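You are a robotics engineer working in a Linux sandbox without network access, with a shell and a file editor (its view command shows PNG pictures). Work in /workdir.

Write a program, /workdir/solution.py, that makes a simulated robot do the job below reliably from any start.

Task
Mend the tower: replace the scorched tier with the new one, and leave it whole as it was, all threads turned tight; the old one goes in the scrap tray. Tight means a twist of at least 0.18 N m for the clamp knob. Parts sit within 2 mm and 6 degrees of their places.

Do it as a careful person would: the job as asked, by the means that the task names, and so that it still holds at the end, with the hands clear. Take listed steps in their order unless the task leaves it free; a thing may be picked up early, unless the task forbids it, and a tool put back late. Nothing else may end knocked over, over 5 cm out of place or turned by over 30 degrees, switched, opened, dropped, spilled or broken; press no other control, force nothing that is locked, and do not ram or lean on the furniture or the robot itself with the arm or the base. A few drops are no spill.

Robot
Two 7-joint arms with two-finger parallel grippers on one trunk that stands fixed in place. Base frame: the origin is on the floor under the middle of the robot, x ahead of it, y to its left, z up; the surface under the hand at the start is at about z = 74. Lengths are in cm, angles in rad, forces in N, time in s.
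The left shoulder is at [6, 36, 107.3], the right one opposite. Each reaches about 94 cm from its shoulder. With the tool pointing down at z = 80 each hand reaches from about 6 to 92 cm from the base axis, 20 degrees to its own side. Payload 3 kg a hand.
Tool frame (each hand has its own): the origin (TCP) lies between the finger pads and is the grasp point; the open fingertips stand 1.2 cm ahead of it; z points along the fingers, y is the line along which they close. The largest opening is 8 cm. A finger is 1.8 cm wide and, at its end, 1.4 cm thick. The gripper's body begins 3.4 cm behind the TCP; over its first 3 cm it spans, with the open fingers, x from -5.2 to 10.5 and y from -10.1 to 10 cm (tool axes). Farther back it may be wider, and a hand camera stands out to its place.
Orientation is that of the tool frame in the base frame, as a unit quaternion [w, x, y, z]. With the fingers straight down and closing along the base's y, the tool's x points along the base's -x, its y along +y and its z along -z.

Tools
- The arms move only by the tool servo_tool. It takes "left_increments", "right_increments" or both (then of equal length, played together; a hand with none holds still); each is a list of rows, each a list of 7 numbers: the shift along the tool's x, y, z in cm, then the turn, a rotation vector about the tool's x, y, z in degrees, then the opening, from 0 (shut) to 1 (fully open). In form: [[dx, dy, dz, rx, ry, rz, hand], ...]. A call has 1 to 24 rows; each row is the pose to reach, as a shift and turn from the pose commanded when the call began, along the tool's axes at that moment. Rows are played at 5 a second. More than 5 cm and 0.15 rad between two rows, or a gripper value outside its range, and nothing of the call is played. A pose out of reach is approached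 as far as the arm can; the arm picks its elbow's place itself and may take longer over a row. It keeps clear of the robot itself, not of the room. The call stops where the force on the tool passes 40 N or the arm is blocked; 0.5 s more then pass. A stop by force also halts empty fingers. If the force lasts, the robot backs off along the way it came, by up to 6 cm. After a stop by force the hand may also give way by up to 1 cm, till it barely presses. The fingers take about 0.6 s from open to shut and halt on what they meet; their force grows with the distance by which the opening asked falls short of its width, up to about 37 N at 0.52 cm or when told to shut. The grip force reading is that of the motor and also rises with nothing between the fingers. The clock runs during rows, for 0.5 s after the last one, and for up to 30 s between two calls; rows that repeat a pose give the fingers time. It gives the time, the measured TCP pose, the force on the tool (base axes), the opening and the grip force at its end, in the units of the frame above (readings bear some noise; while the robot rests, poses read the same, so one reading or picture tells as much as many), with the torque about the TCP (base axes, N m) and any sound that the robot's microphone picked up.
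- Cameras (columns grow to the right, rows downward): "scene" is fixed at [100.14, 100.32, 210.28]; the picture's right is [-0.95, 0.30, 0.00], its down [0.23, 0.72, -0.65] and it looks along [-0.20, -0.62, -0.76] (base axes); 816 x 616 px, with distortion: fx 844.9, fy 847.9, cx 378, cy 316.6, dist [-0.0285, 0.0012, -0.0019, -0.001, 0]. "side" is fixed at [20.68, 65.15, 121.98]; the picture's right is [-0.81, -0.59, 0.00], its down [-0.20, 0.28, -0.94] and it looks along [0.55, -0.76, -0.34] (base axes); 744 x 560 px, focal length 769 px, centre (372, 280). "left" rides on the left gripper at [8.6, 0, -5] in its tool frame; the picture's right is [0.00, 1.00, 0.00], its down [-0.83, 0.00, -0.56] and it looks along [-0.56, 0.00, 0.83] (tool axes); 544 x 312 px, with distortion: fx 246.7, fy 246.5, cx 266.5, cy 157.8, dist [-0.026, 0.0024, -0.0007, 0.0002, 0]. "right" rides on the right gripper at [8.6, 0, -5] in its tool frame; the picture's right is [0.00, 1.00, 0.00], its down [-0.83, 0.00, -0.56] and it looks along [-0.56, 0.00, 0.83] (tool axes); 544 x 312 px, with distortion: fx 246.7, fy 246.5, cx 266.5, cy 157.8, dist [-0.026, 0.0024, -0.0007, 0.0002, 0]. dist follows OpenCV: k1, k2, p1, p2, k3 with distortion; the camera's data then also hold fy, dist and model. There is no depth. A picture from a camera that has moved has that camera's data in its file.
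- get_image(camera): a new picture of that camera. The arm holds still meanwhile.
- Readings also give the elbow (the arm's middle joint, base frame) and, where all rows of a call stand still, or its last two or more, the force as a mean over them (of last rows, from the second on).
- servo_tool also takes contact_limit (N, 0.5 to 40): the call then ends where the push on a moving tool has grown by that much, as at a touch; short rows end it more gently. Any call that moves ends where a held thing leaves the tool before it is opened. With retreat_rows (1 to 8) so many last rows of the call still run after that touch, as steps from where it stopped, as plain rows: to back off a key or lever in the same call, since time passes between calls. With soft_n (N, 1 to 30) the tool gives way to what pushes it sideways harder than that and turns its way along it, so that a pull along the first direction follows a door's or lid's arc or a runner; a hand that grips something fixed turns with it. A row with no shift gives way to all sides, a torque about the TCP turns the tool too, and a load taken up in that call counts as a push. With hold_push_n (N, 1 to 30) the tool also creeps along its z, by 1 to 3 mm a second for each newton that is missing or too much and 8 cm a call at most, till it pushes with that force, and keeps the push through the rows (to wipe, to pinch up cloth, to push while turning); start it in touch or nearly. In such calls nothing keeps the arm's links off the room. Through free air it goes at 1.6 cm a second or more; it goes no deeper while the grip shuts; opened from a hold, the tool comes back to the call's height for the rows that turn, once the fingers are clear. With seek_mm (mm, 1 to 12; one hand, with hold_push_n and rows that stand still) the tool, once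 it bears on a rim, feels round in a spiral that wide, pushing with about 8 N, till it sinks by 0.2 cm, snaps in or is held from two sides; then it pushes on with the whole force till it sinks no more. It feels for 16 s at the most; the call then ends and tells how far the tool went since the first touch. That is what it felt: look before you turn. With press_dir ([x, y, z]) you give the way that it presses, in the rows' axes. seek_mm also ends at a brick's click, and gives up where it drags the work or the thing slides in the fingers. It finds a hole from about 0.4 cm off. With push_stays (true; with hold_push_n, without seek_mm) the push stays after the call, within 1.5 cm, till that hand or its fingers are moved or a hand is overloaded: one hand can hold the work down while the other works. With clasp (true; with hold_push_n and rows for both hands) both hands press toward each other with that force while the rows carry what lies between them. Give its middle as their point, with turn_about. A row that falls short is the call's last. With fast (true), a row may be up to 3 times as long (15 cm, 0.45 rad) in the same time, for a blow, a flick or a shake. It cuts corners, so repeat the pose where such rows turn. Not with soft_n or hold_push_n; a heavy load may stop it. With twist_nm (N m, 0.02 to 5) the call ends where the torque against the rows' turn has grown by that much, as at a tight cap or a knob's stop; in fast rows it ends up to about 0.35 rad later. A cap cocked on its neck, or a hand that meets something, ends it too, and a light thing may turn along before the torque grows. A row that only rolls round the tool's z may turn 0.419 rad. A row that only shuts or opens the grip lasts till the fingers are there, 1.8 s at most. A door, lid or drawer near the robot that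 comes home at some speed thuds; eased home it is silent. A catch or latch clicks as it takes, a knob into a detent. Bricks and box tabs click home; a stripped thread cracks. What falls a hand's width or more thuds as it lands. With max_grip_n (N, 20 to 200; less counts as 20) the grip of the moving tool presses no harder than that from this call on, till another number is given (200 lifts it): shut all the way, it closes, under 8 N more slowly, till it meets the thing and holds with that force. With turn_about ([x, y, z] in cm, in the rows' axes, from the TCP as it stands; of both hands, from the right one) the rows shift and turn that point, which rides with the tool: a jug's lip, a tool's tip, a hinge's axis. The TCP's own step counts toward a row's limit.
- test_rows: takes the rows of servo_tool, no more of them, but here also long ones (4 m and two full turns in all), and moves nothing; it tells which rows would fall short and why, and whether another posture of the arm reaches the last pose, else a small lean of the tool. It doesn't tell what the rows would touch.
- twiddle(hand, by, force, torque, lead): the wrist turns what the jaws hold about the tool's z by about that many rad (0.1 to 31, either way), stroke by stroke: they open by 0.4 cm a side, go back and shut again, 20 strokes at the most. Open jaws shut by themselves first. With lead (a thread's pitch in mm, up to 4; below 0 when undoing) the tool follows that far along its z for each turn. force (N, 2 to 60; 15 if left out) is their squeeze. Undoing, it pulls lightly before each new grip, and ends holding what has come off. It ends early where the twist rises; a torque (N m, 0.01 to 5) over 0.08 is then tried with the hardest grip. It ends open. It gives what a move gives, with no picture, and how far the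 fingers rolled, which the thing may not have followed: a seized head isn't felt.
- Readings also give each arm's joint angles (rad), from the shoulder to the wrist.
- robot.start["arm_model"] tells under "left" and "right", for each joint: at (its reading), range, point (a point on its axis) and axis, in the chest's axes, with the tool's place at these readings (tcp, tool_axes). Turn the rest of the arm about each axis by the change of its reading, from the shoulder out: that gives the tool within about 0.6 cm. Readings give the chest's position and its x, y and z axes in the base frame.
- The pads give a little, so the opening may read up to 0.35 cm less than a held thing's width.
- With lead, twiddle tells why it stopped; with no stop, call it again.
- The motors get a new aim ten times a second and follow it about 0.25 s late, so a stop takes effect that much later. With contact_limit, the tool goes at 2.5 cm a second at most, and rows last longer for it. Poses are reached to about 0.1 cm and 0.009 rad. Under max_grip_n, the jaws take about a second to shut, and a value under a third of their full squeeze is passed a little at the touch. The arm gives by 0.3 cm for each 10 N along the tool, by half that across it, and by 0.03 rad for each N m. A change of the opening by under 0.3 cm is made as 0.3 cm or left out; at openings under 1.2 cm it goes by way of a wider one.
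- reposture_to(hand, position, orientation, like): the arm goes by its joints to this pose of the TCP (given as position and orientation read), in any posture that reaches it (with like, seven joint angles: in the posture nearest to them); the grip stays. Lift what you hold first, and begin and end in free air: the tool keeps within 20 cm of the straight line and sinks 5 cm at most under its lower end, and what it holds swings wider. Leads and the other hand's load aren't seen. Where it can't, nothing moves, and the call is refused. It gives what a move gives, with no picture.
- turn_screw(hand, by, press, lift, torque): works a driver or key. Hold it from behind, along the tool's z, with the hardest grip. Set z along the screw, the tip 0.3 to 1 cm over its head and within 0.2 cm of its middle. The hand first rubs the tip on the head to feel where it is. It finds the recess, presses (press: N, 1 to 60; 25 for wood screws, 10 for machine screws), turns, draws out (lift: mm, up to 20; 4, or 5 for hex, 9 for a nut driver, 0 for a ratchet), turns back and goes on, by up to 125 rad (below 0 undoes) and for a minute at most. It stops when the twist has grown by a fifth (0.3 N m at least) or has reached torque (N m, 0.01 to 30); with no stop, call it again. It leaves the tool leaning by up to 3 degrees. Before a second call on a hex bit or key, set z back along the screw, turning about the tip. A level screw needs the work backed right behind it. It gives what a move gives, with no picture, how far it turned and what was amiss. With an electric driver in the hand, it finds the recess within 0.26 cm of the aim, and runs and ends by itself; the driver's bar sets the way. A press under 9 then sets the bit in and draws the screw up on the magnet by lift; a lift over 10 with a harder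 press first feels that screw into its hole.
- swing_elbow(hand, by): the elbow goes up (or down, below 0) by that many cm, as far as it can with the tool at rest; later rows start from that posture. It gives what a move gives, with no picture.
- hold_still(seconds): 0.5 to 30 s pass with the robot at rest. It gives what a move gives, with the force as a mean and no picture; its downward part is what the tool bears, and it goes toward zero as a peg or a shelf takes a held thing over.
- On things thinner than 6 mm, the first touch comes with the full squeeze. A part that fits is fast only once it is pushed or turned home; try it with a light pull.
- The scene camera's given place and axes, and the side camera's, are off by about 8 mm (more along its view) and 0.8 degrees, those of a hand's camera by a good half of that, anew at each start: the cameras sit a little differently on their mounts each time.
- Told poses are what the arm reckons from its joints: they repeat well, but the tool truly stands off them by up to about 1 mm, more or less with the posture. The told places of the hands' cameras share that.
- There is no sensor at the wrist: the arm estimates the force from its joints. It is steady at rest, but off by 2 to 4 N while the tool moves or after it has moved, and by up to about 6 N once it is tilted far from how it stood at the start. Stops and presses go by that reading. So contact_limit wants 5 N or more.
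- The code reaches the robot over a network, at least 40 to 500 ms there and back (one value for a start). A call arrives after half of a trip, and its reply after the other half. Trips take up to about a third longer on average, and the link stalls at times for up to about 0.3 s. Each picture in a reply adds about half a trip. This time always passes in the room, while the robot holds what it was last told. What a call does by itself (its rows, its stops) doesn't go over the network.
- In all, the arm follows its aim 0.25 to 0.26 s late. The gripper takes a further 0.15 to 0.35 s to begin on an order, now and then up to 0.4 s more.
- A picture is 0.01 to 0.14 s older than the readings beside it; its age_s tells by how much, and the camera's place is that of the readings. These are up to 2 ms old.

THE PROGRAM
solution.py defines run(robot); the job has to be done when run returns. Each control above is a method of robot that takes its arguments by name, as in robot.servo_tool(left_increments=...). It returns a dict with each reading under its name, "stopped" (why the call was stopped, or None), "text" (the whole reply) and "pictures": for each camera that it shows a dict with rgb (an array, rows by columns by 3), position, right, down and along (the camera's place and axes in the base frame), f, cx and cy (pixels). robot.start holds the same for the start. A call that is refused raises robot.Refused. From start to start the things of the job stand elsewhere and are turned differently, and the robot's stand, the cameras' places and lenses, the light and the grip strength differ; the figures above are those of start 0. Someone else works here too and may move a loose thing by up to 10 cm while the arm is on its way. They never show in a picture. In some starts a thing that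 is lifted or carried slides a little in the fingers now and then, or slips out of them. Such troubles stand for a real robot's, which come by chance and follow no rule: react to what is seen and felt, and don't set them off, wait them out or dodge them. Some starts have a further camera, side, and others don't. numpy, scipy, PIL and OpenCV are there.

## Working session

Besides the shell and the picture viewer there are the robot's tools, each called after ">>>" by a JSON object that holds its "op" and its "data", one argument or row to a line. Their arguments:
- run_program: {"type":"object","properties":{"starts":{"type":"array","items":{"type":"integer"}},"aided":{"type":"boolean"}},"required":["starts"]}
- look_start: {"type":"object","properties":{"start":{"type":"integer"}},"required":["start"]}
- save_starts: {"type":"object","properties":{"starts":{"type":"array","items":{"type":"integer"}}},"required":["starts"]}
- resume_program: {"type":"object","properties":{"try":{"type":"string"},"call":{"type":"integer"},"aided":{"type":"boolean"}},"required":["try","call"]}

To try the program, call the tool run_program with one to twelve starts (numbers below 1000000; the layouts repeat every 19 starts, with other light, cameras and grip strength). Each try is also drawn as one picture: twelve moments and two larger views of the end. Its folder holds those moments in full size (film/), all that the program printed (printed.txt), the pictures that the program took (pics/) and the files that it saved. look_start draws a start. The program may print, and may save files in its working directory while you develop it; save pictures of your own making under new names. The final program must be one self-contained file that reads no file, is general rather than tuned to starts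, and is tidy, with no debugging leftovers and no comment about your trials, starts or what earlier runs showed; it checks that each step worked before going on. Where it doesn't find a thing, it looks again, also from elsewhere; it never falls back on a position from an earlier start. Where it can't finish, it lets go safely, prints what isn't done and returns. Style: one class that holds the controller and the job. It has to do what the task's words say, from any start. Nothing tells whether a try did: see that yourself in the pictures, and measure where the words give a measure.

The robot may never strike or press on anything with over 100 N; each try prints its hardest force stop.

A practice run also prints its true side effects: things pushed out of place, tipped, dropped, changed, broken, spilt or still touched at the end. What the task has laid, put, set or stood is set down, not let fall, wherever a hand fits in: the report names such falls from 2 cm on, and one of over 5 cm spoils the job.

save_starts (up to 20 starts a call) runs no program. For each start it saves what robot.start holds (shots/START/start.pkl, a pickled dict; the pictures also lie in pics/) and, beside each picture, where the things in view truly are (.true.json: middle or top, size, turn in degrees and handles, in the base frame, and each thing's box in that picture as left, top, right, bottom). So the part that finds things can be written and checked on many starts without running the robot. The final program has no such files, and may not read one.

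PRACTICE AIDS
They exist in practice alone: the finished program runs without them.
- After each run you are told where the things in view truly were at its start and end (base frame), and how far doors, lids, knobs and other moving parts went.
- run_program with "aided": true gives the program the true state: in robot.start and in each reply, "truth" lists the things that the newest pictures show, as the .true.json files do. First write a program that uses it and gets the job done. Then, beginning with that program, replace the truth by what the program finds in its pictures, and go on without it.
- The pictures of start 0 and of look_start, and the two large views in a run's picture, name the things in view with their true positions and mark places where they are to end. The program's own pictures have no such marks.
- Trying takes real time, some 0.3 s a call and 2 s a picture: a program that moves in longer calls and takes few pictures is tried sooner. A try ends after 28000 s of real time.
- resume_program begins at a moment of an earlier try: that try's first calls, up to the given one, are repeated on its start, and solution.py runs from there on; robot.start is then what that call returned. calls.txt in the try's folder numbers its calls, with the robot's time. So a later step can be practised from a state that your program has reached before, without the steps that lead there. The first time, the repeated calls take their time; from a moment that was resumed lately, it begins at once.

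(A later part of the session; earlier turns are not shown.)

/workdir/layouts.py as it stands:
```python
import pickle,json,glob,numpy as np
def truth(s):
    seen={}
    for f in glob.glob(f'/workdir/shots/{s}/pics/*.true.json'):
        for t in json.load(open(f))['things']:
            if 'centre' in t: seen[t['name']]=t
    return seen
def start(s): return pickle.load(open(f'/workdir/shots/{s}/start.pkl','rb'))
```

```bash
cd /workdir && cat devtail.py && cat mock.py && cat mk.sh lg.sh
```

```text
# ---- development only ----
import os as _os, pickle as _pk, time as _tm, traceback as _tb, sys as _sys
np.set_printoptions(precision=2, suppress=True, linewidth=200)
RESUME = None
NAMES = {"foot": "tower foot", "new": "new tier", "socket": "socket tier", "charger": "charger tier", "lid": "tower lid",
         "knob": "clamp knob", "scorched": "scorched tier", "tray": "scrap tray", "leaflet": "tower leaflet"}


class Tap:
    def __init__(self, robot, out):
        self.r, self.out, self.Refused, self.start = robot, out, robot.Refused, robot.start
        self.truth, self.t, self.n, self.np = {}, robot.start.get("time", 0), 0, 0
        self.take(robot.start)

    def log(self, *a):
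        print("%5.0f" % self.t, *a, file=self.out, flush=True)

    def take(self, rep):
        self.t = rep.get("time", self.t)
        for t in rep.get("truth") or []:
            if "centre" in t:
                old = self.truth.get(t["name"])
                if old and t["name"] in NAMES.values() and t["name"] not in getattr(self, "held", ()) and np.linalg.norm(np.subtract(old["centre"], t["centre"])) > 1.5:
                    self.log("   TRUTH", t["name"], old["centre"], "->", t["centre"], t["yaw"], t["tilt"], "hands", rep.get("left_position"), rep.get("right_position"))
                self.truth[t["name"]] = t
        return rep

    def __getattr__(self, name):
        if name == "held":
            raise AttributeError
        def call(**kw):
            rep = self.take(getattr(self.r, name)(**kw))
            self.n += 1
            h = "left" if "left_increments" in kw or "left" in (kw.get("hand"), kw.get("camera")) else "right"
            if name == "test_rows":
                if "short by" in rep["text"] or self.n < 8:
                    self.log("   test", rep["text"][:260])
            elif name != "get_image":
                opts = {k: v for k, v in kw.items() if "incre" not in k and k not in ("press_dir", "position", "orientation", "like", "hand")}
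                self.log("   #%d" % self.n, name[:5], h[0], len(kw.get(h + "_increments", [])), opts or "", rep[h + "_position"], "F", rep[h + "_ft_force"], "T%.2f" % rep[h + "_torque"][2], "o", rep[h + "_opening"],
                         "q", np.round(rep[h + "_joint angles"], 1).tolist(), "e%.0f" % rep[h + "_elbow"][1], (rep["stopped"] or "").split("): ")[-1][:60], rep.get("fingers rolled", ""))
            return rep
        return call


class Dev(Mender):
    def err(self, parts, pose):
        t = self.robot.truth.get(NAMES[parts[0]])
        if not t:
            return "%s %s y%.0f" % (parts[0], pose[:3, 3], yaw_of(pose))
        c = apply(pose, model_of(parts[:1]).centre)
        return "%s %s y%.0f" % (parts[0][:4], c - t["centre"], wrap(yaw_of(pose) - t["yaw"], 90)) + (" tilt%d" % t["tilt"] if t["tilt"] > 1 else "")

    def view(self, hand, reply=None):
        reply = reply or self.robot.get_image(camera=hand.name)
        v = super().view(hand, reply)
        self.robot.np += 1
        if SAVE:
            p = reply["pictures"][hand.name]
            _pk.dump(dict(p, mount=hand.mount, doubt=hand.doubt, tool=hand.pose, opening=hand.opening, load=hand.load, hold=getattr(hand, "hold", None),
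                          piles=[vars(p) for p in self.piles], missing=list(self.missing), truth=dict(self.robot.truth)), open("v%03d.pkl" % self.robot.np, "wb"))
        return v

    def look(self, hand):
        try:
            self.fits = []
            seen = super().look(hand)
            return seen
        finally:
            self.robot.log("  look v%03d" % self.robot.np, hand.stance.round(), "|", "; ".join(self.fits))

    def refresh(self, view, pile):
        before = pile.pose
        f = fit([view], model_of(pile.parts), pile.pose, self.scene(pile))
        ok = super().refresh(view, pile)
        if f.count >= 15 and pile.parts[0] != "leaflet":
            self.fits.append("%s n%d s%.2f e%.2f%s" % (self.err(pile.parts, pile.pose), f.count, f.support, f.error, "" if pile.pose is before else "*"))
        return ok

    def check_hold(self, hand, view):
        bare = SimpleNamespace(**{**vars(view), "blinds": view.blinds[:2]})
        f = fit([bare], model_of(hand.load), hand.pose @ hand.hold, self.scene(), HELD, hand.pose[:3, :3], 0.7)
        d, old = np.linalg.inv(hand.hold) @ np.linalg.inv(hand.pose) @ f.pose, hand.hold
        w = f.pose @ np.linalg.inv(hand.pose @ hand.hold)
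        super().check_hold(hand, view)
        self.fits.append("HOLD n%d s%.2f d%s r%s%s %s" % (f.count, f.support, (np.linalg.inv(hand.pose) @ f.pose - old)[:3, 3], (Rotation.from_matrix(w[:3, :3]).as_rotvec(degrees=True) @ hand.pose[:3, :3]).round(1),
                                                     "" if hand.hold is old else " SLID", self.err(hand.load, hand.pose @ hand.hold)))

    def identify(self, views):
        super().identify(views)
        self.robot.log(" identify", [self.err(p.parts, p.pose) + " e%.1f" % p.error for p in self.piles], "missing", self.missing)

    def calibrate(self, hand, pile):
        super().calibrate(hand, pile)
        self.robot.log(" calibrated", hand.mount[:3, 3], Rotation.from_matrix(hand.mount[:3, :3]).as_rotvec(degrees=True), self.err(pile.parts, pile.pose))

    def plan(self, parts, *a):
        r = super().plan(parts, *a)
        self.robot.log(" plan", parts, r[0][0].name, r[0][1], "from %.0f" % wrap(r[1]), "to", r[2].parts[0] if r[2] else "spot", r[3][:2], "%.0f" % wrap(r[4]))
        return r

    def play(self, hand, rows, **limits):
        self.robot.held = [NAMES[n] for n in hand.load or ()]
        return super().play(hand, rows, **limits)

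    def lower(self, hand, level):
        g = super().lower(hand, level)
        self.robot.log("  lowered gap %.2f" % g, self.err(hand.load, hand.pose @ hand.hold))
        return g

    def knob_gap(self, hand, tower):
        g = super().knob_gap(hand, tower)
        self.robot.log("  knob gap %.2f" % g, self.robot.truth.get("clamp knob", {}).get("centre"))
        return g

    def step(self):
        if SAVE:
            _pk.dump({k: v for k, v in vars(self).items() if k not in ("robot", "views")} | {"hands": self.hands}, open("s%03d.pkl" % self.robot.n, "wb")) if False else None
        self.robot.log("STEP call", self.robot.n, [(p.parts[0], len(p.parts)) for p in self.piles], "cpu %.0f real %.0f" % (_tm.process_time(), _tm.time() - self.t0))
        try:
            return super().step()
        except Mishap as m:
            self.robot.log("MISHAP", m)
            raise


SAVE = True


def run(robot):
    tap = Tap(robot, open("log.txt", "w"))
    m = Dev(tap)
    m.t0 = _tm.time()
    try:
        m.work()
    except Exception:
        tap.log(_tb.format_exc())
        print(_tb.format_exc()[-1200:])
    print("robot %.0f s, real %.0f s, calls %d" % (tap.t, _tm.time() - m.t0, tap.n))
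    return m
"""kinematic mock: python3 mock.py start[,start..] [seed] [troubles]"""
import sys,os,time,pickle,io,contextlib
os.environ['OMP_NUM_THREADS']=os.environ['OPENBLAS_NUM_THREADS']='1'
exec(open('/workdir/core.py').read());exec(open('/workdir/devtail.py').read())
cv2.setNumThreads(1)
from layouts import truth,start
SAVE=bool(os.environ.get("SAVE"))
ORDER=('foot','scorched','new','socket','charger','lid','knob')
LOGS=np.log(np.array([60,100,82])+10.)
def colour(t):
    m=np.array([LOGS.mean(),LOGS[0]-LOGS[1],LOGS[2]-LOGS[1]])+t;g=m[0]-(m[1]+m[2])/3
    return np.clip(np.exp([g+m[1],g,g+m[2]])-10,0,255)
PAL=np.array([colour(t[:3]) for t in TONES]+[[120,120,120]])
class Refused(Exception): pass
class Mock:
    Refused=Refused
    def __init__(s,n,seed,trouble):
        s.rng=rng=np.random.default_rng(n+1000*seed);st=start(n);tr={**truth((n+19)%38),**truth(n)};s.trouble=trouble
        s.t=0;s.ev=[];s.P={};s.st=st;s.thread=6.0;s.tight=True;s.calls=0;s.moved=0;s.slips=0
        j=rng.uniform(-1,1,(3,3))*(3,3,180)*(seed>0 and 'j' in trouble)
        for k,v in NAMES.items():
            t=tr.get(v)
            if k=='leaflet':
                t=t or dict(centre=[100,15,0],yaw=-90)
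                s.P[k]=frame([*t['centre'][:2],74],(t['yaw']+90)*UP)@frame((-9.65,0,0))
            else:
                t=t or dict(centre=[43,2.7],foot_top_z=[74],yaw=10)
                d=j[0]*(0,0,1) if k not in('new','tray') else j[1]*(.5,.5,1) if k=='new' else j[2]*0
                s.P[k]=frame([t['centre'][0]+d[0],t['centre'][1]+d[1],round(t['foot_top_z'][0],1)],(t['yaw']+d[2])*UP)
        s.P0=dict(s.P);s.rod=['scorched','socket','charger','lid','knob']
        s.H={}
        for h in('left','right'):
            a=make_hand(st,h);a.q=np.array(st[h+'_joint angles']);a.T=forward(a,a.q)[0];a.o=8.01;a.held={};a.on=False
            a.err=frame(rng.normal(0,1,3)*(.15,.15,.35),rng.normal(0,.25,3));s.H[h]=a
            p=st['pictures'][h];c=frame(p['position']);c[:3,:3]=np.c_[p['right'],p['down'],p['along']]
            c[:3,:3]=Rotation.from_matrix(c[:3,:3]).as_matrix();a.cam=np.linalg.inv(a.T)@c
            v=make_view(p,np.eye(4),0,[]);v.pose=np.eye(4)
            a.rays=rays_through(v,np.indices(v.size[::-1])[::-1].reshape(2,-1).T.astype(float))
        s.start=dict(s.reply(),arm_model=st['arm_model'],pictures={h:s.picture(h) for h in s.H})
    def event(s,m):
        if not s.ev or s.ev[-1][1]!=m: s.ev.append((round(s.t),m))
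    def picture(s,h):
        a=s.H[h];c=a.T@a.cam;tc=c@a.err;R=a.rays@tc[:3,:3].T
        sc=[(model_of((k,)),T) for k,T in s.P.items()]+[(finger_model(),a.T@frame(turn=t*UP)@frame((0,a.o/2,0))) for t in(0,180)]
        d,p=cast(sc,tc[:3,3],R)
        g=tc[:3,3]+R*((74-tc[2,3])/np.minimum(R[:,2],-1e-6))[:,None]
        p[(p==MAT)&((g[:,0]>110)|(g[:,0]<32)|(g[:,1]<-55)|(g[:,1]>90))]=WHITE
        im=cv2.GaussianBlur(PAL[p].reshape(312,544,3).astype(np.float32),(0,0),.7)+s.rng.normal(0,2,(312,544,3))
        return dict(s.st['pictures'][h],rgb=im.clip(0,255).astype(np.uint8),position=c[:3,3],right=c[:3,0],down=c[:3,1],along=c[:3,2])
    def truth(s):
        return [dict(name=NAMES[k],centre=apply(T,model_of((k,)).centre).round(2).tolist(),yaw=round(yaw_of(T)),tilt=round(np.degrees(np.arccos(min(1,T[2,2]))))) for k,T in s.P.items()]
    def reply(s,stopped=None):
        r={'time':s.t,'stopped':stopped,'text':'','chest position':s.st['chest position'],'truth':s.truth()}
        for h,a in s.H.items():
            r.update({h+'_position':a.T[:3,3].round(2).tolist(),h+'_orientation':np.roll(Rotation.from_matrix(a.T[:3,:3]).as_quat(),1).round(3).tolist(),h+'_opening':round(a.o,2),h+'_ft_force':[0,0,0],h+'_torque':[0,0,0],h+'_joint angles':a.q.round(3).tolist(),h+'_elbow':forward(a,a.q)[1][3].tolist()})
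        return r
    def get_image(s,camera):
        s.t+=.4;return dict(pictures={camera:s.picture(camera)},truth=s.truth(),time=s.t)
    def ik(s,a,T):
        q=a.q.copy()
        for _ in range(30):
            P,pts,ax=forward(a,q);e=np.r_[(T[:3,3]-P[:3,3])/30,Rotation.from_matrix(T[:3,:3]@P[:3,:3].T).as_rotvec()]
            if abs(e).max()<.002: return q
            J=np.c_[np.cross(ax,P[:3,3]-pts)/30,ax].T;d=J.T@np.linalg.solve(J@J.T+3e-4*np.eye(6),e)
            q2=np.clip(q+d*min(1,.3/abs(d).max()),*a.ranges.T)
            if (q2==a.ranges.T).any(): s.event('joint limit %s %s'%(a.name,np.flatnonzero((q2==a.ranges.T).any(0))+1))
            q=q2
    def seat(s,k):
        return 76+height_of(s.rod)+(.6-.1*s.thread if k=='knob' else 0)
    def floor(s,T,k=None):
        l=apply(np.linalg.inv(s.P['tray']),T[:3,3])
        return 74.4 if abs(l[0])<7.5 and abs(l[1])<6 else 74
    def collide(s,a):
        pts=hand_points(a.T);pts[:6]=apply(a.T,np.r_[box((-1,1),(-a.o/2-1.4,a.o/2+1.4),[1.2]),box([0],(-a.o/2-2.5,a.o/2+2.5),[-1.8])])
        _,J,_=forward(a,a.q);arm=J[4]+np.linspace(0,.6,4)[:,None]*(J[3]-J[4])-6*UP
        pts=np.vstack([pts,arm]);n=len(pts)
        if a.held and not a.on: pts=np.vstack([pts]+[apply(s.P[k],model_of((k,)).corners[::3]*(.97,.97,.9)+.15*UP) for k in a.held])
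        if pts[:n,2].min()<74: s.event('HIT table '+a.name)
        if pts[:,1].min()<-52 or J[3,1]<-40.5: s.event('HIT wall')
        for k,T in s.P.items():
            if k in a.held: continue
            l=apply(np.linalg.inv(T),pts)
            for pl,*_ in model_of((k,)).solids:
                i=np.flatnonzero((l@pl[:,:3].T+pl[:,3]).max(1)<-.05)
                if k=='tray': i=i[(abs(l[i,:2])>(6.5,5)).any(1)]
                if len(i): s.event('HIT %s by %s %s'%(k,a.name,'load' if i[0]>=n else 'arm' if i[0]>=n-4 else 'hand'))
        for b in s.H.values():
            if b is not a:
                Jb=forward(b,b.q)[1];o=np.vstack([hand_points(b.T),Jb[3:]])
                if np.linalg.norm(np.r_[pts[:n],J[3:]][:,None]-o,axis=2).min()<4: s.event('HIT other arm')
    def go(s,a,T):
        """-> None ok, 'contact', 'short'"""
        if a.held:
            k=next(iter(a.held));B=T@a.held[k];old=s.P[k];d=np.linalg.norm(B[:2,3]-s.P['foot'][:2,3])
            if k=='knob' and a.on and B[2,3]>76+height_of(s.rod)+.6-.1*s.thread+.25 and s.thread>0: return 'contact'
            if k=='knob' and a.on and B[2,3]<76+height_of(s.rod)+.8:
                s.thread=np.clip(s.thread-wrap(np.degrees(np.arctan2(B[1,0],B[0,0])-np.arctan2(old[1,0],old[0,0])))/360,0,6)
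                s.tight&=s.thread>=6
            if B[2,3]>88: a.on=False
            elif d<2.7 and not a.on:
                if d>.17: return 'contact'
                a.on=True
            if a.on and d>.45: s.event('ROD BENT');return 'contact'
            if a.on and k!='knob' and B[2,3]<min(old[2,3],s.seat(k)+.5) and abs(wrap(yaw_of(B)-yaw_of(s.P['foot']),90))>3: return 'contact'
            if B[2,3]<old[2,3] and B[2,3]<(s.seat(k)-.3*(k=='knob' and s.thread>0) if a.on else s.floor(B))-.08: return 'contact'
        q=s.ik(a,T)
        if q is None: return 'short'
        a.q,a.T=q,T
        for k,Hd in a.held.items(): s.P[k]=T@Hd
    def stack(s,k):
        return [m for m in ORDER[ORDER.index(k):] if np.linalg.norm(s.P[m][:2,3]-s.P[k][:2,3])<1 and s.P[m][2,3]>=s.P[k][2,3]]
    def drop(s,a,slip=False):
        ks=list(a.held);k=ks[0];B=s.P[k];z=s.seat(k) if a.on else s.floor(B);fall=B[2,3]-z
        if fall>1 and not slip: s.event('FALL %s %.1f'%(k,fall))
        if a.on: N=frame([*s.P['foot'][:2,3],z],(yaw_of(B) if k=='knob' else yaw_of(B)+wrap(yaw_of(s.P['foot'])-yaw_of(B),90))*UP);s.rod+=ks
        elif B[2,2]<.5 and not slip or B[2,2]<.95 and not slip:
            i=np.argmax(abs(B[2,:3]));N=B.copy();r=np.cross(B[:3,i]*np.sign(B[2,i]),UP);N[:3,:3]=Rotation.from_rotvec(r).as_matrix()@B[:3,:3]
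            N[2,3]-=apply(N,model_of((k,)).corners)[:,2].min()-s.floor(B)
        else: N=frame([*B[:2,3]+s.rng.normal(0,.3*fall**.5 if fall>1 else 0,2),z],(yaw_of(B)+s.rng.normal(0,5*(fall>1)))*UP)
        if slip and not a.on and 't' in s.trouble and fall>3:
            for m in ks:
                for _ in range(50):
                    N=frame([*B[:2,3]+s.rng.normal(0,4,2),0],s.rng.uniform(0,360)*UP)@frame(turn=(s.rng.choice([0,90,180] if m!='lid' else [0,180]),0,0))
                    if all(np.linalg.norm(N[:2,3]-s.P[o][:2,3])>(11 if o in('foot','tray') else 8) for o in s.P if o not in ks[ks.index(m):]) and N[0,3]<s.P['leaflet'][0,3]-5: break
                N[2,3]=74-apply(N,model_of((m,)).corners)[:,2].min();s.P[m]=N
        else:
            for m in ks: s.P[m]=N@np.linalg.inv(B)@s.P[m]
        a.held={};a.on=False
    def grip(s,a,o):
        if a.held and o>a.w: s.drop(a)
        if not a.held and o<a.o:
            for k in ORDER[1:]:
                w=2.9 if k=='knob' else 5.37;l=apply(np.linalg.inv(s.P[k]),a.T[:3,3])
                if o<w and np.linalg.norm(l[:2])<w/2+.3 and 0<l[2]<RISE[k]+(.5 if k in('lid','knob') else 0):
                    a.on=k in s.rod;ks=s.stack(k);a.w=w
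                    off=(np.linalg.inv(a.T)@s.P[k]@np.r_[model_of((k,)).centre,1])[1]
                    if abs(off)>.35: s.event('off-centre grip %s %.2f'%(k,off))
                    if k!='knob' and abs(wrap(yaw_of(s.P[k])-stance_of(a.T)[3],90))>4: s.event('askew grip '+k)
                    a.held={m:frame((0,-off*(not a.on),0))@np.linalg.inv(a.T)@s.P[m] for m in ks}
                    s.rod=[m for m in s.rod if m not in ks];break
        a.o=a.w if a.held else o
    def troubles(s,a,dist):
        if 'm' in s.trouble and s.moved<2 and dist>12 and s.rng.random()<.06:
            held=[k for b in s.H.values() for k in b.held]
            k=s.rng.choice([k for k in s.P if k!='leaflet' and s.P[k][2,3]<74.1 and k not in held])
            ks=['foot']+s.rod if k=='foot' else ['tray']+['scorched']*(s.floor(s.P['scorched'])>74 and 'scorched' not in held) if k=='tray' else s.stack(k)
            for _ in range(30):
                w=s.rng.uniform(0,6.3);c=s.P[k][:3,3];n=c+s.rng.uniform(4,10)*np.array([np.cos(w),np.sin(w),0])
                r=lambda m:9 if m in('foot','tray') else 4
                if 44<n[0]<min(s.P['leaflet'][0,3]-r(k),82) and all(np.linalg.norm(n[:2]-s.P[o][:2,3])>r(k)+r(o) for o in s.P if o not in ks+held+['leaflet']) and all(np.linalg.norm(b.T[:3,3]-x)>15 for b in s.H.values() for x in(c,n)):
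                    M=frame(n,s.rng.uniform(-20,20)*UP)@frame(-c)
                    for m in ks: s.P[m]=M@s.P[m]
                    s.moved+=1;s.event('(moved %s)'%k);break
        if a.held and dist>2 and not (a.on and 'knob' in a.held):
            if 's' in s.trouble and s.slips<2 and s.rng.random()<.08:
                s.event('(slip %s)'%next(iter(a.held)));s.slips+=1;s.drop(a,True);return True
            if 'd' in s.trouble and not a.on and s.rng.random()<.15:
                M=frame(s.rng.normal(0,.25,3)*(1,0,1),(0,s.rng.normal(0,4),0));s.event('(slide)')
                a.held={k:M@T for k,T in a.held.items()}
    def servo_tool(s,left_increments=None,right_increments=None,contact_limit=None,hold_push_n=None,seek_mm=None,press_dir=None,**kw):
        a=s.H['left' if left_increments else 'right'];rows=np.array(left_increments or right_increments);s.t+=.8
        assert 1<=len(rows)<=24
        T0=a.T;Ts=[T0]+[T0@frame(r[:3],r[3:6]) for r in rows]
        for A,B in zip(Ts,Ts[1:]):
            D=np.linalg.inv(A)@B;rv=Rotation.from_matrix(D[:3,:3]).as_rotvec()
            if np.linalg.norm(D[:3,3])>5 or np.linalg.norm(rv)>(.419 if abs(rv[:2]).max()<1e-4 else .15): s.event('refused');raise Refused('row too long')
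        if (rows[:,6]<0).any() or (rows[:,6]>1).any(): raise Refused('grip')
        if seek_mm:
            s.t+=8;k=next(iter(a.held));d=s.P['foot'][:3,3]-s.P[k][:3,3];d[2]=0;s.event('(seek %.2f)'%np.linalg.norm(d))
            if np.linalg.norm(d)<seek_mm/10+.1:
                s.go(a,frame(d)@a.T)
                for _ in range(80):
                    if s.go(a,frame(-.1*UP)@a.T): return s.reply('it sank and bears again')
            return s.reply()
        dist=np.linalg.norm(Ts[-1][:3,3]-T0[:3,3]);when=s.rng.integers(len(rows))
        for i,(A,B,r) in enumerate(zip(Ts,Ts[1:],rows)):
            s.t+=.2;s.grip(a,r[6]*8);D=np.linalg.inv(A)@B;rv=Rotation.from_matrix(D[:3,:3]).as_rotvec(degrees=True)
            n=int(np.linalg.norm(D[:3,3])/(.08 if contact_limit and a.held else 1.5))+1
            for k in range(1,n+1):
                why=s.go(a,A@frame(D[:3,3]*k/n,rv*k/n))
                if why=='short': s.event('short '+a.name);return s.reply()
                if why:
                    if not contact_limit: s.event('HARD contact')
                    return s.reply('the force on the tool changed by as much as was asked')
                if k==n or not contact_limit: s.collide(a)
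            if i==when and s.troubles(a,dist):
                a.o=r[6]*8;return s.reply('the held thing left the tool')
        return s.reply()
    def reposture_to(s,hand,position,orientation,like=None):
        a=s.H[hand];T=frame(position);T[:3,:3]=Rotation.from_quat(np.roll(orientation,-1)).as_matrix();q0=a.q;a.q=np.array(like);q=s.ik(a,T);s.t+=2
        if q is None: a.q=q0;raise Refused('no posture')
        dev=0
        for k in np.linspace(0,1,8):
            a.q=q0+k*(q-q0);a.T=forward(a,a.q)[0];dev=max(dev,np.linalg.norm(a.T[:3,3]-position))
            for m,Hd in a.held.items(): s.P[m]=a.T@Hd
            s.collide(a)
        if dev>1: s.event('(reposture dev %.1f)'%dev)
        return s.reply()
    def twiddle(s,hand,by,force=15,torque=None,lead=0):
        a=s.H[hand];s.grip(a,0);s.t+=8
        if 'knob' not in a.held or not a.on: s.event('twiddle on nothing');s.grip(a,4.5);return s.reply()
        d=min(by/6.283,6-s.thread);s.thread+=d;s.t+=38*d;s.grip(a,4.5);s.go(a,frame(-.1*d*UP)@a.T)
        if s.thread>=6-1e-6: s.tight=True;return s.reply('the twist at the wrist rose to the torque asked for')
        return s.reply()
    def verdict(s):
        return s.rod==list(MENDED[1:]) and s.tight and s.floor(s.P['scorched'])>74 and not any(a.held for a in s.H.values())
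if __name__=='__main__':
    seed=int(sys.argv[2]) if len(sys.argv)>2 else 0;trouble=sys.argv[3] if len(sys.argv)>3 else ''
    for n in eval('[%s]'%sys.argv[1]):
        d='/workdir/mk/%d_%d'%(n,seed);os.makedirs(d,exist_ok=True);os.chdir(d);m=Mock(n,seed,trouble);o=io.StringIO()
        with contextlib.redirect_stdout(o): run(m)
        print(n,seed,'OK ' if m.verdict() else 'FAIL',m.ev[:14],'\n   '+o.getvalue().strip()[-700:].replace('\n','\n   '),flush=True)
#!/bin/bash
# mk.sh "starts" seed troubles
cd /workdir; python3 - "$@" <<'PY'
import sys,subprocess,concurrent.futures as cf
st=eval('[%s]'%sys.argv[1]);seeds=eval('[%s]'%sys.argv[2]) if len(sys.argv)>2 else [0];tr=sys.argv[3:]
def f(a):
    o=subprocess.run(['python3','mock.py',str(a[0]),str(a[1])]+tr,capture_output=True,text=True);o=(o.stdout+o.stderr[-600:]).split('\n')
    seen=[];[seen.append(l.strip().replace('Trying anew: the ','')) for l in o[1:] if l.strip().replace('Trying anew: the ','') not in seen]
    return o[0]+' | '.join(seen)[-520:]
with cf.ThreadPoolExecutor(2) as ex:
    for r in ex.map(f,[(s,k) for k in seeds for s in st]): print(r,flush=True)
PY
#!/bin/bash
# lg.sh run from to [width]: log between robot times, compact
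awk -v a=$2 -v b=$3 '$1>=a && $1<=b' runs/$1/log.txt | sed -E "s/ q \[[^]]*\] e-?[0-9]+//; s/\{'contact_limit': ([0-9]+)\}/c\1/; s/the force on the tool changed by as much as was asked/TOUCH/; s/; the com.*//; s/ +/ /g; s/\[ /[/g; s/servo //" | grep -v "^ *[0-9]* STEP" | cut -c1-${4:-210}
```

```bash
cd /workdir && cat t6.py pv.py ky.py layouts.py
```

```text
import pickle,sys,glob
exec(open('core.py').read())
from scipy.optimize import least_squares
np.set_printoptions(precision=2,suppress=True,linewidth=200)
NAMES = {"foot": "tower foot", "new": "new tier", "socket": "socket tier", "charger": "charger tier", "lid": "tower lid","knob": "clamp knob", "scorched": "scorched tier", "tray": "scrap tray", "leaflet": "tower leaflet"}
def loadv(f,mount=np.eye(4),doubt=.4):
    p=pickle.load(open(f,'rb'))
    bl=[(finger_model(), p['tool'] @ frame(turn=turn * UP) @ frame((0, p['opening'] / 2, 0))) for turn in (0, 180)]
    if p['load']: bl.append((model_of(p['load']),p['tool']@p['hold']))
    v=make_view(p,mount,doubt,bl);v.p=p;return v
def tp(p,parts):
    t=p['truth'][NAMES[parts[0]]]
    return frame(np.array(t['centre'])-model_of(parts[:1]).centre*[0,0,1],t['yaw']*UP)
if __name__=='__main__':
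  for n in range(3,30):
    v=loadv('runs/015_start8/v%03d.pkl'%n);p=v.p
    sc=[(model_of(q['parts']),tp(p,q['parts']) if q['parts'][0]!='leaflet' else q['pose']) for q in p['piles']]
    for s in sc: s[1][2,3]=round(s[1][2,3]-.02,1) if s[1][2,3]>74.2 else 74
    for k,q in enumerate(p['piles']):
        if q['parts'][0] in('leaflet','tray','knob'): continue
        f=fit([v],*sc[k],sc[:k]+sc[k+1:],slack=(.03,.03,.01,.03,.03,.4),span=1.0)
        if f.count>150: print(n,stance_of(p['tool']).round(),q['parts'][0],len(q['parts']),f.count,'%.2f'%f.support,f.mount[:3,3],Rotation.from_matrix(f.mount[:3,:3]).as_rotvec(degrees=True))
"""pv.py out.png pkl... : pictures with the believed piles drawn"""
from t6 import *
def show(f,sc=2):
    p=pickle.load(open(f,'rb'));v=loadv(f,p['mount'],p['doubt'])
    im=cv2.resize(p['rgb'][...,::-1],None,fx=sc,fy=sc,interpolation=cv2.INTER_CUBIC)
    items=[(model_of(q['parts']),q['pose']) for q in p['piles']];bl=v.blinds
    for k,(m,T) in enumerate(items+bl[2:]):
        v.blinds=bl if k<len(items) else bl[:2]
        P,N,pa=visible_edges(v,m,T,items[:k]+items[k+1:])
        if not len(P): continue
        px=project(v,apply(T,P));d,w=match_edges(v,px,N,pa,2)
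        for q,dd,ww in zip(px,d,w):
            cv2.circle(im,tuple(int(x) for x in ((q+.5)*sc-.5)*16),16,(0,255,0) if abs(dd)<1 and ww>.15 else (0,0,255) if ww>.15 else (255,0,255),-1,cv2.LINE_AA,4)
    cv2.putText(im,f[-8:-4],(5,20),0,.7,(0,255,255),2)
    return im
if __name__=='__main__':
    fs=sys.argv[2:];ims=[show(f,2 if len(fs)<3 else 1.25 if len(fs)<9 else 1) for f in fs];c=1 if len(ims)<3 else 2 if len(ims)<9 else 3
    while len(ims)%c: ims.append(0*ims[0])
    cv2.imwrite(sys.argv[1],np.vstack([np.hstack(ims[i:i+c]) for i in range(0,len(ims),c)]))
import sys,glob
from t6 import *
for r in sorted(sum([glob.glob('runs/'+a) for a in sys.argv[1:]],[])):
    out=[];last=None
    for f in sorted(glob.glob(r+'/v*.pkl')):
        p=pickle.load(open(f,'rb'));t=p['truth'].get('tower foot');k=p['truth'].get('clamp knob');l=p['truth'].get('tower lid')
        if not t or not k or k['centre'][2]<87: continue
        c=(round(wrap(k['yaw']-t['yaw'])),k['centre'][2],bool(p['load']))
        if c!=last: out.append('v%s %d z%.1f%s'%(f[-6:-4],c[0],c[1],'H'*c[2]))
        last=c
    tw=[l.split()[-1] for l in open(r+'/log.txt') if 'twidd' in l]
    print(r[9:],'; '.join(out),tw)
import pickle,json,glob,numpy as np
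def truth(s):
    seen={}
    for f in glob.glob(f'/workdir/shots/{s}/pics/*.true.json'):
        for t in json.load(open(f))['things']:
            if 'centre' in t: seen[t['name']]=t
    return seen
def start(s): return pickle.load(open(f'/workdir/shots/{s}/start.pkl','rb'))
```

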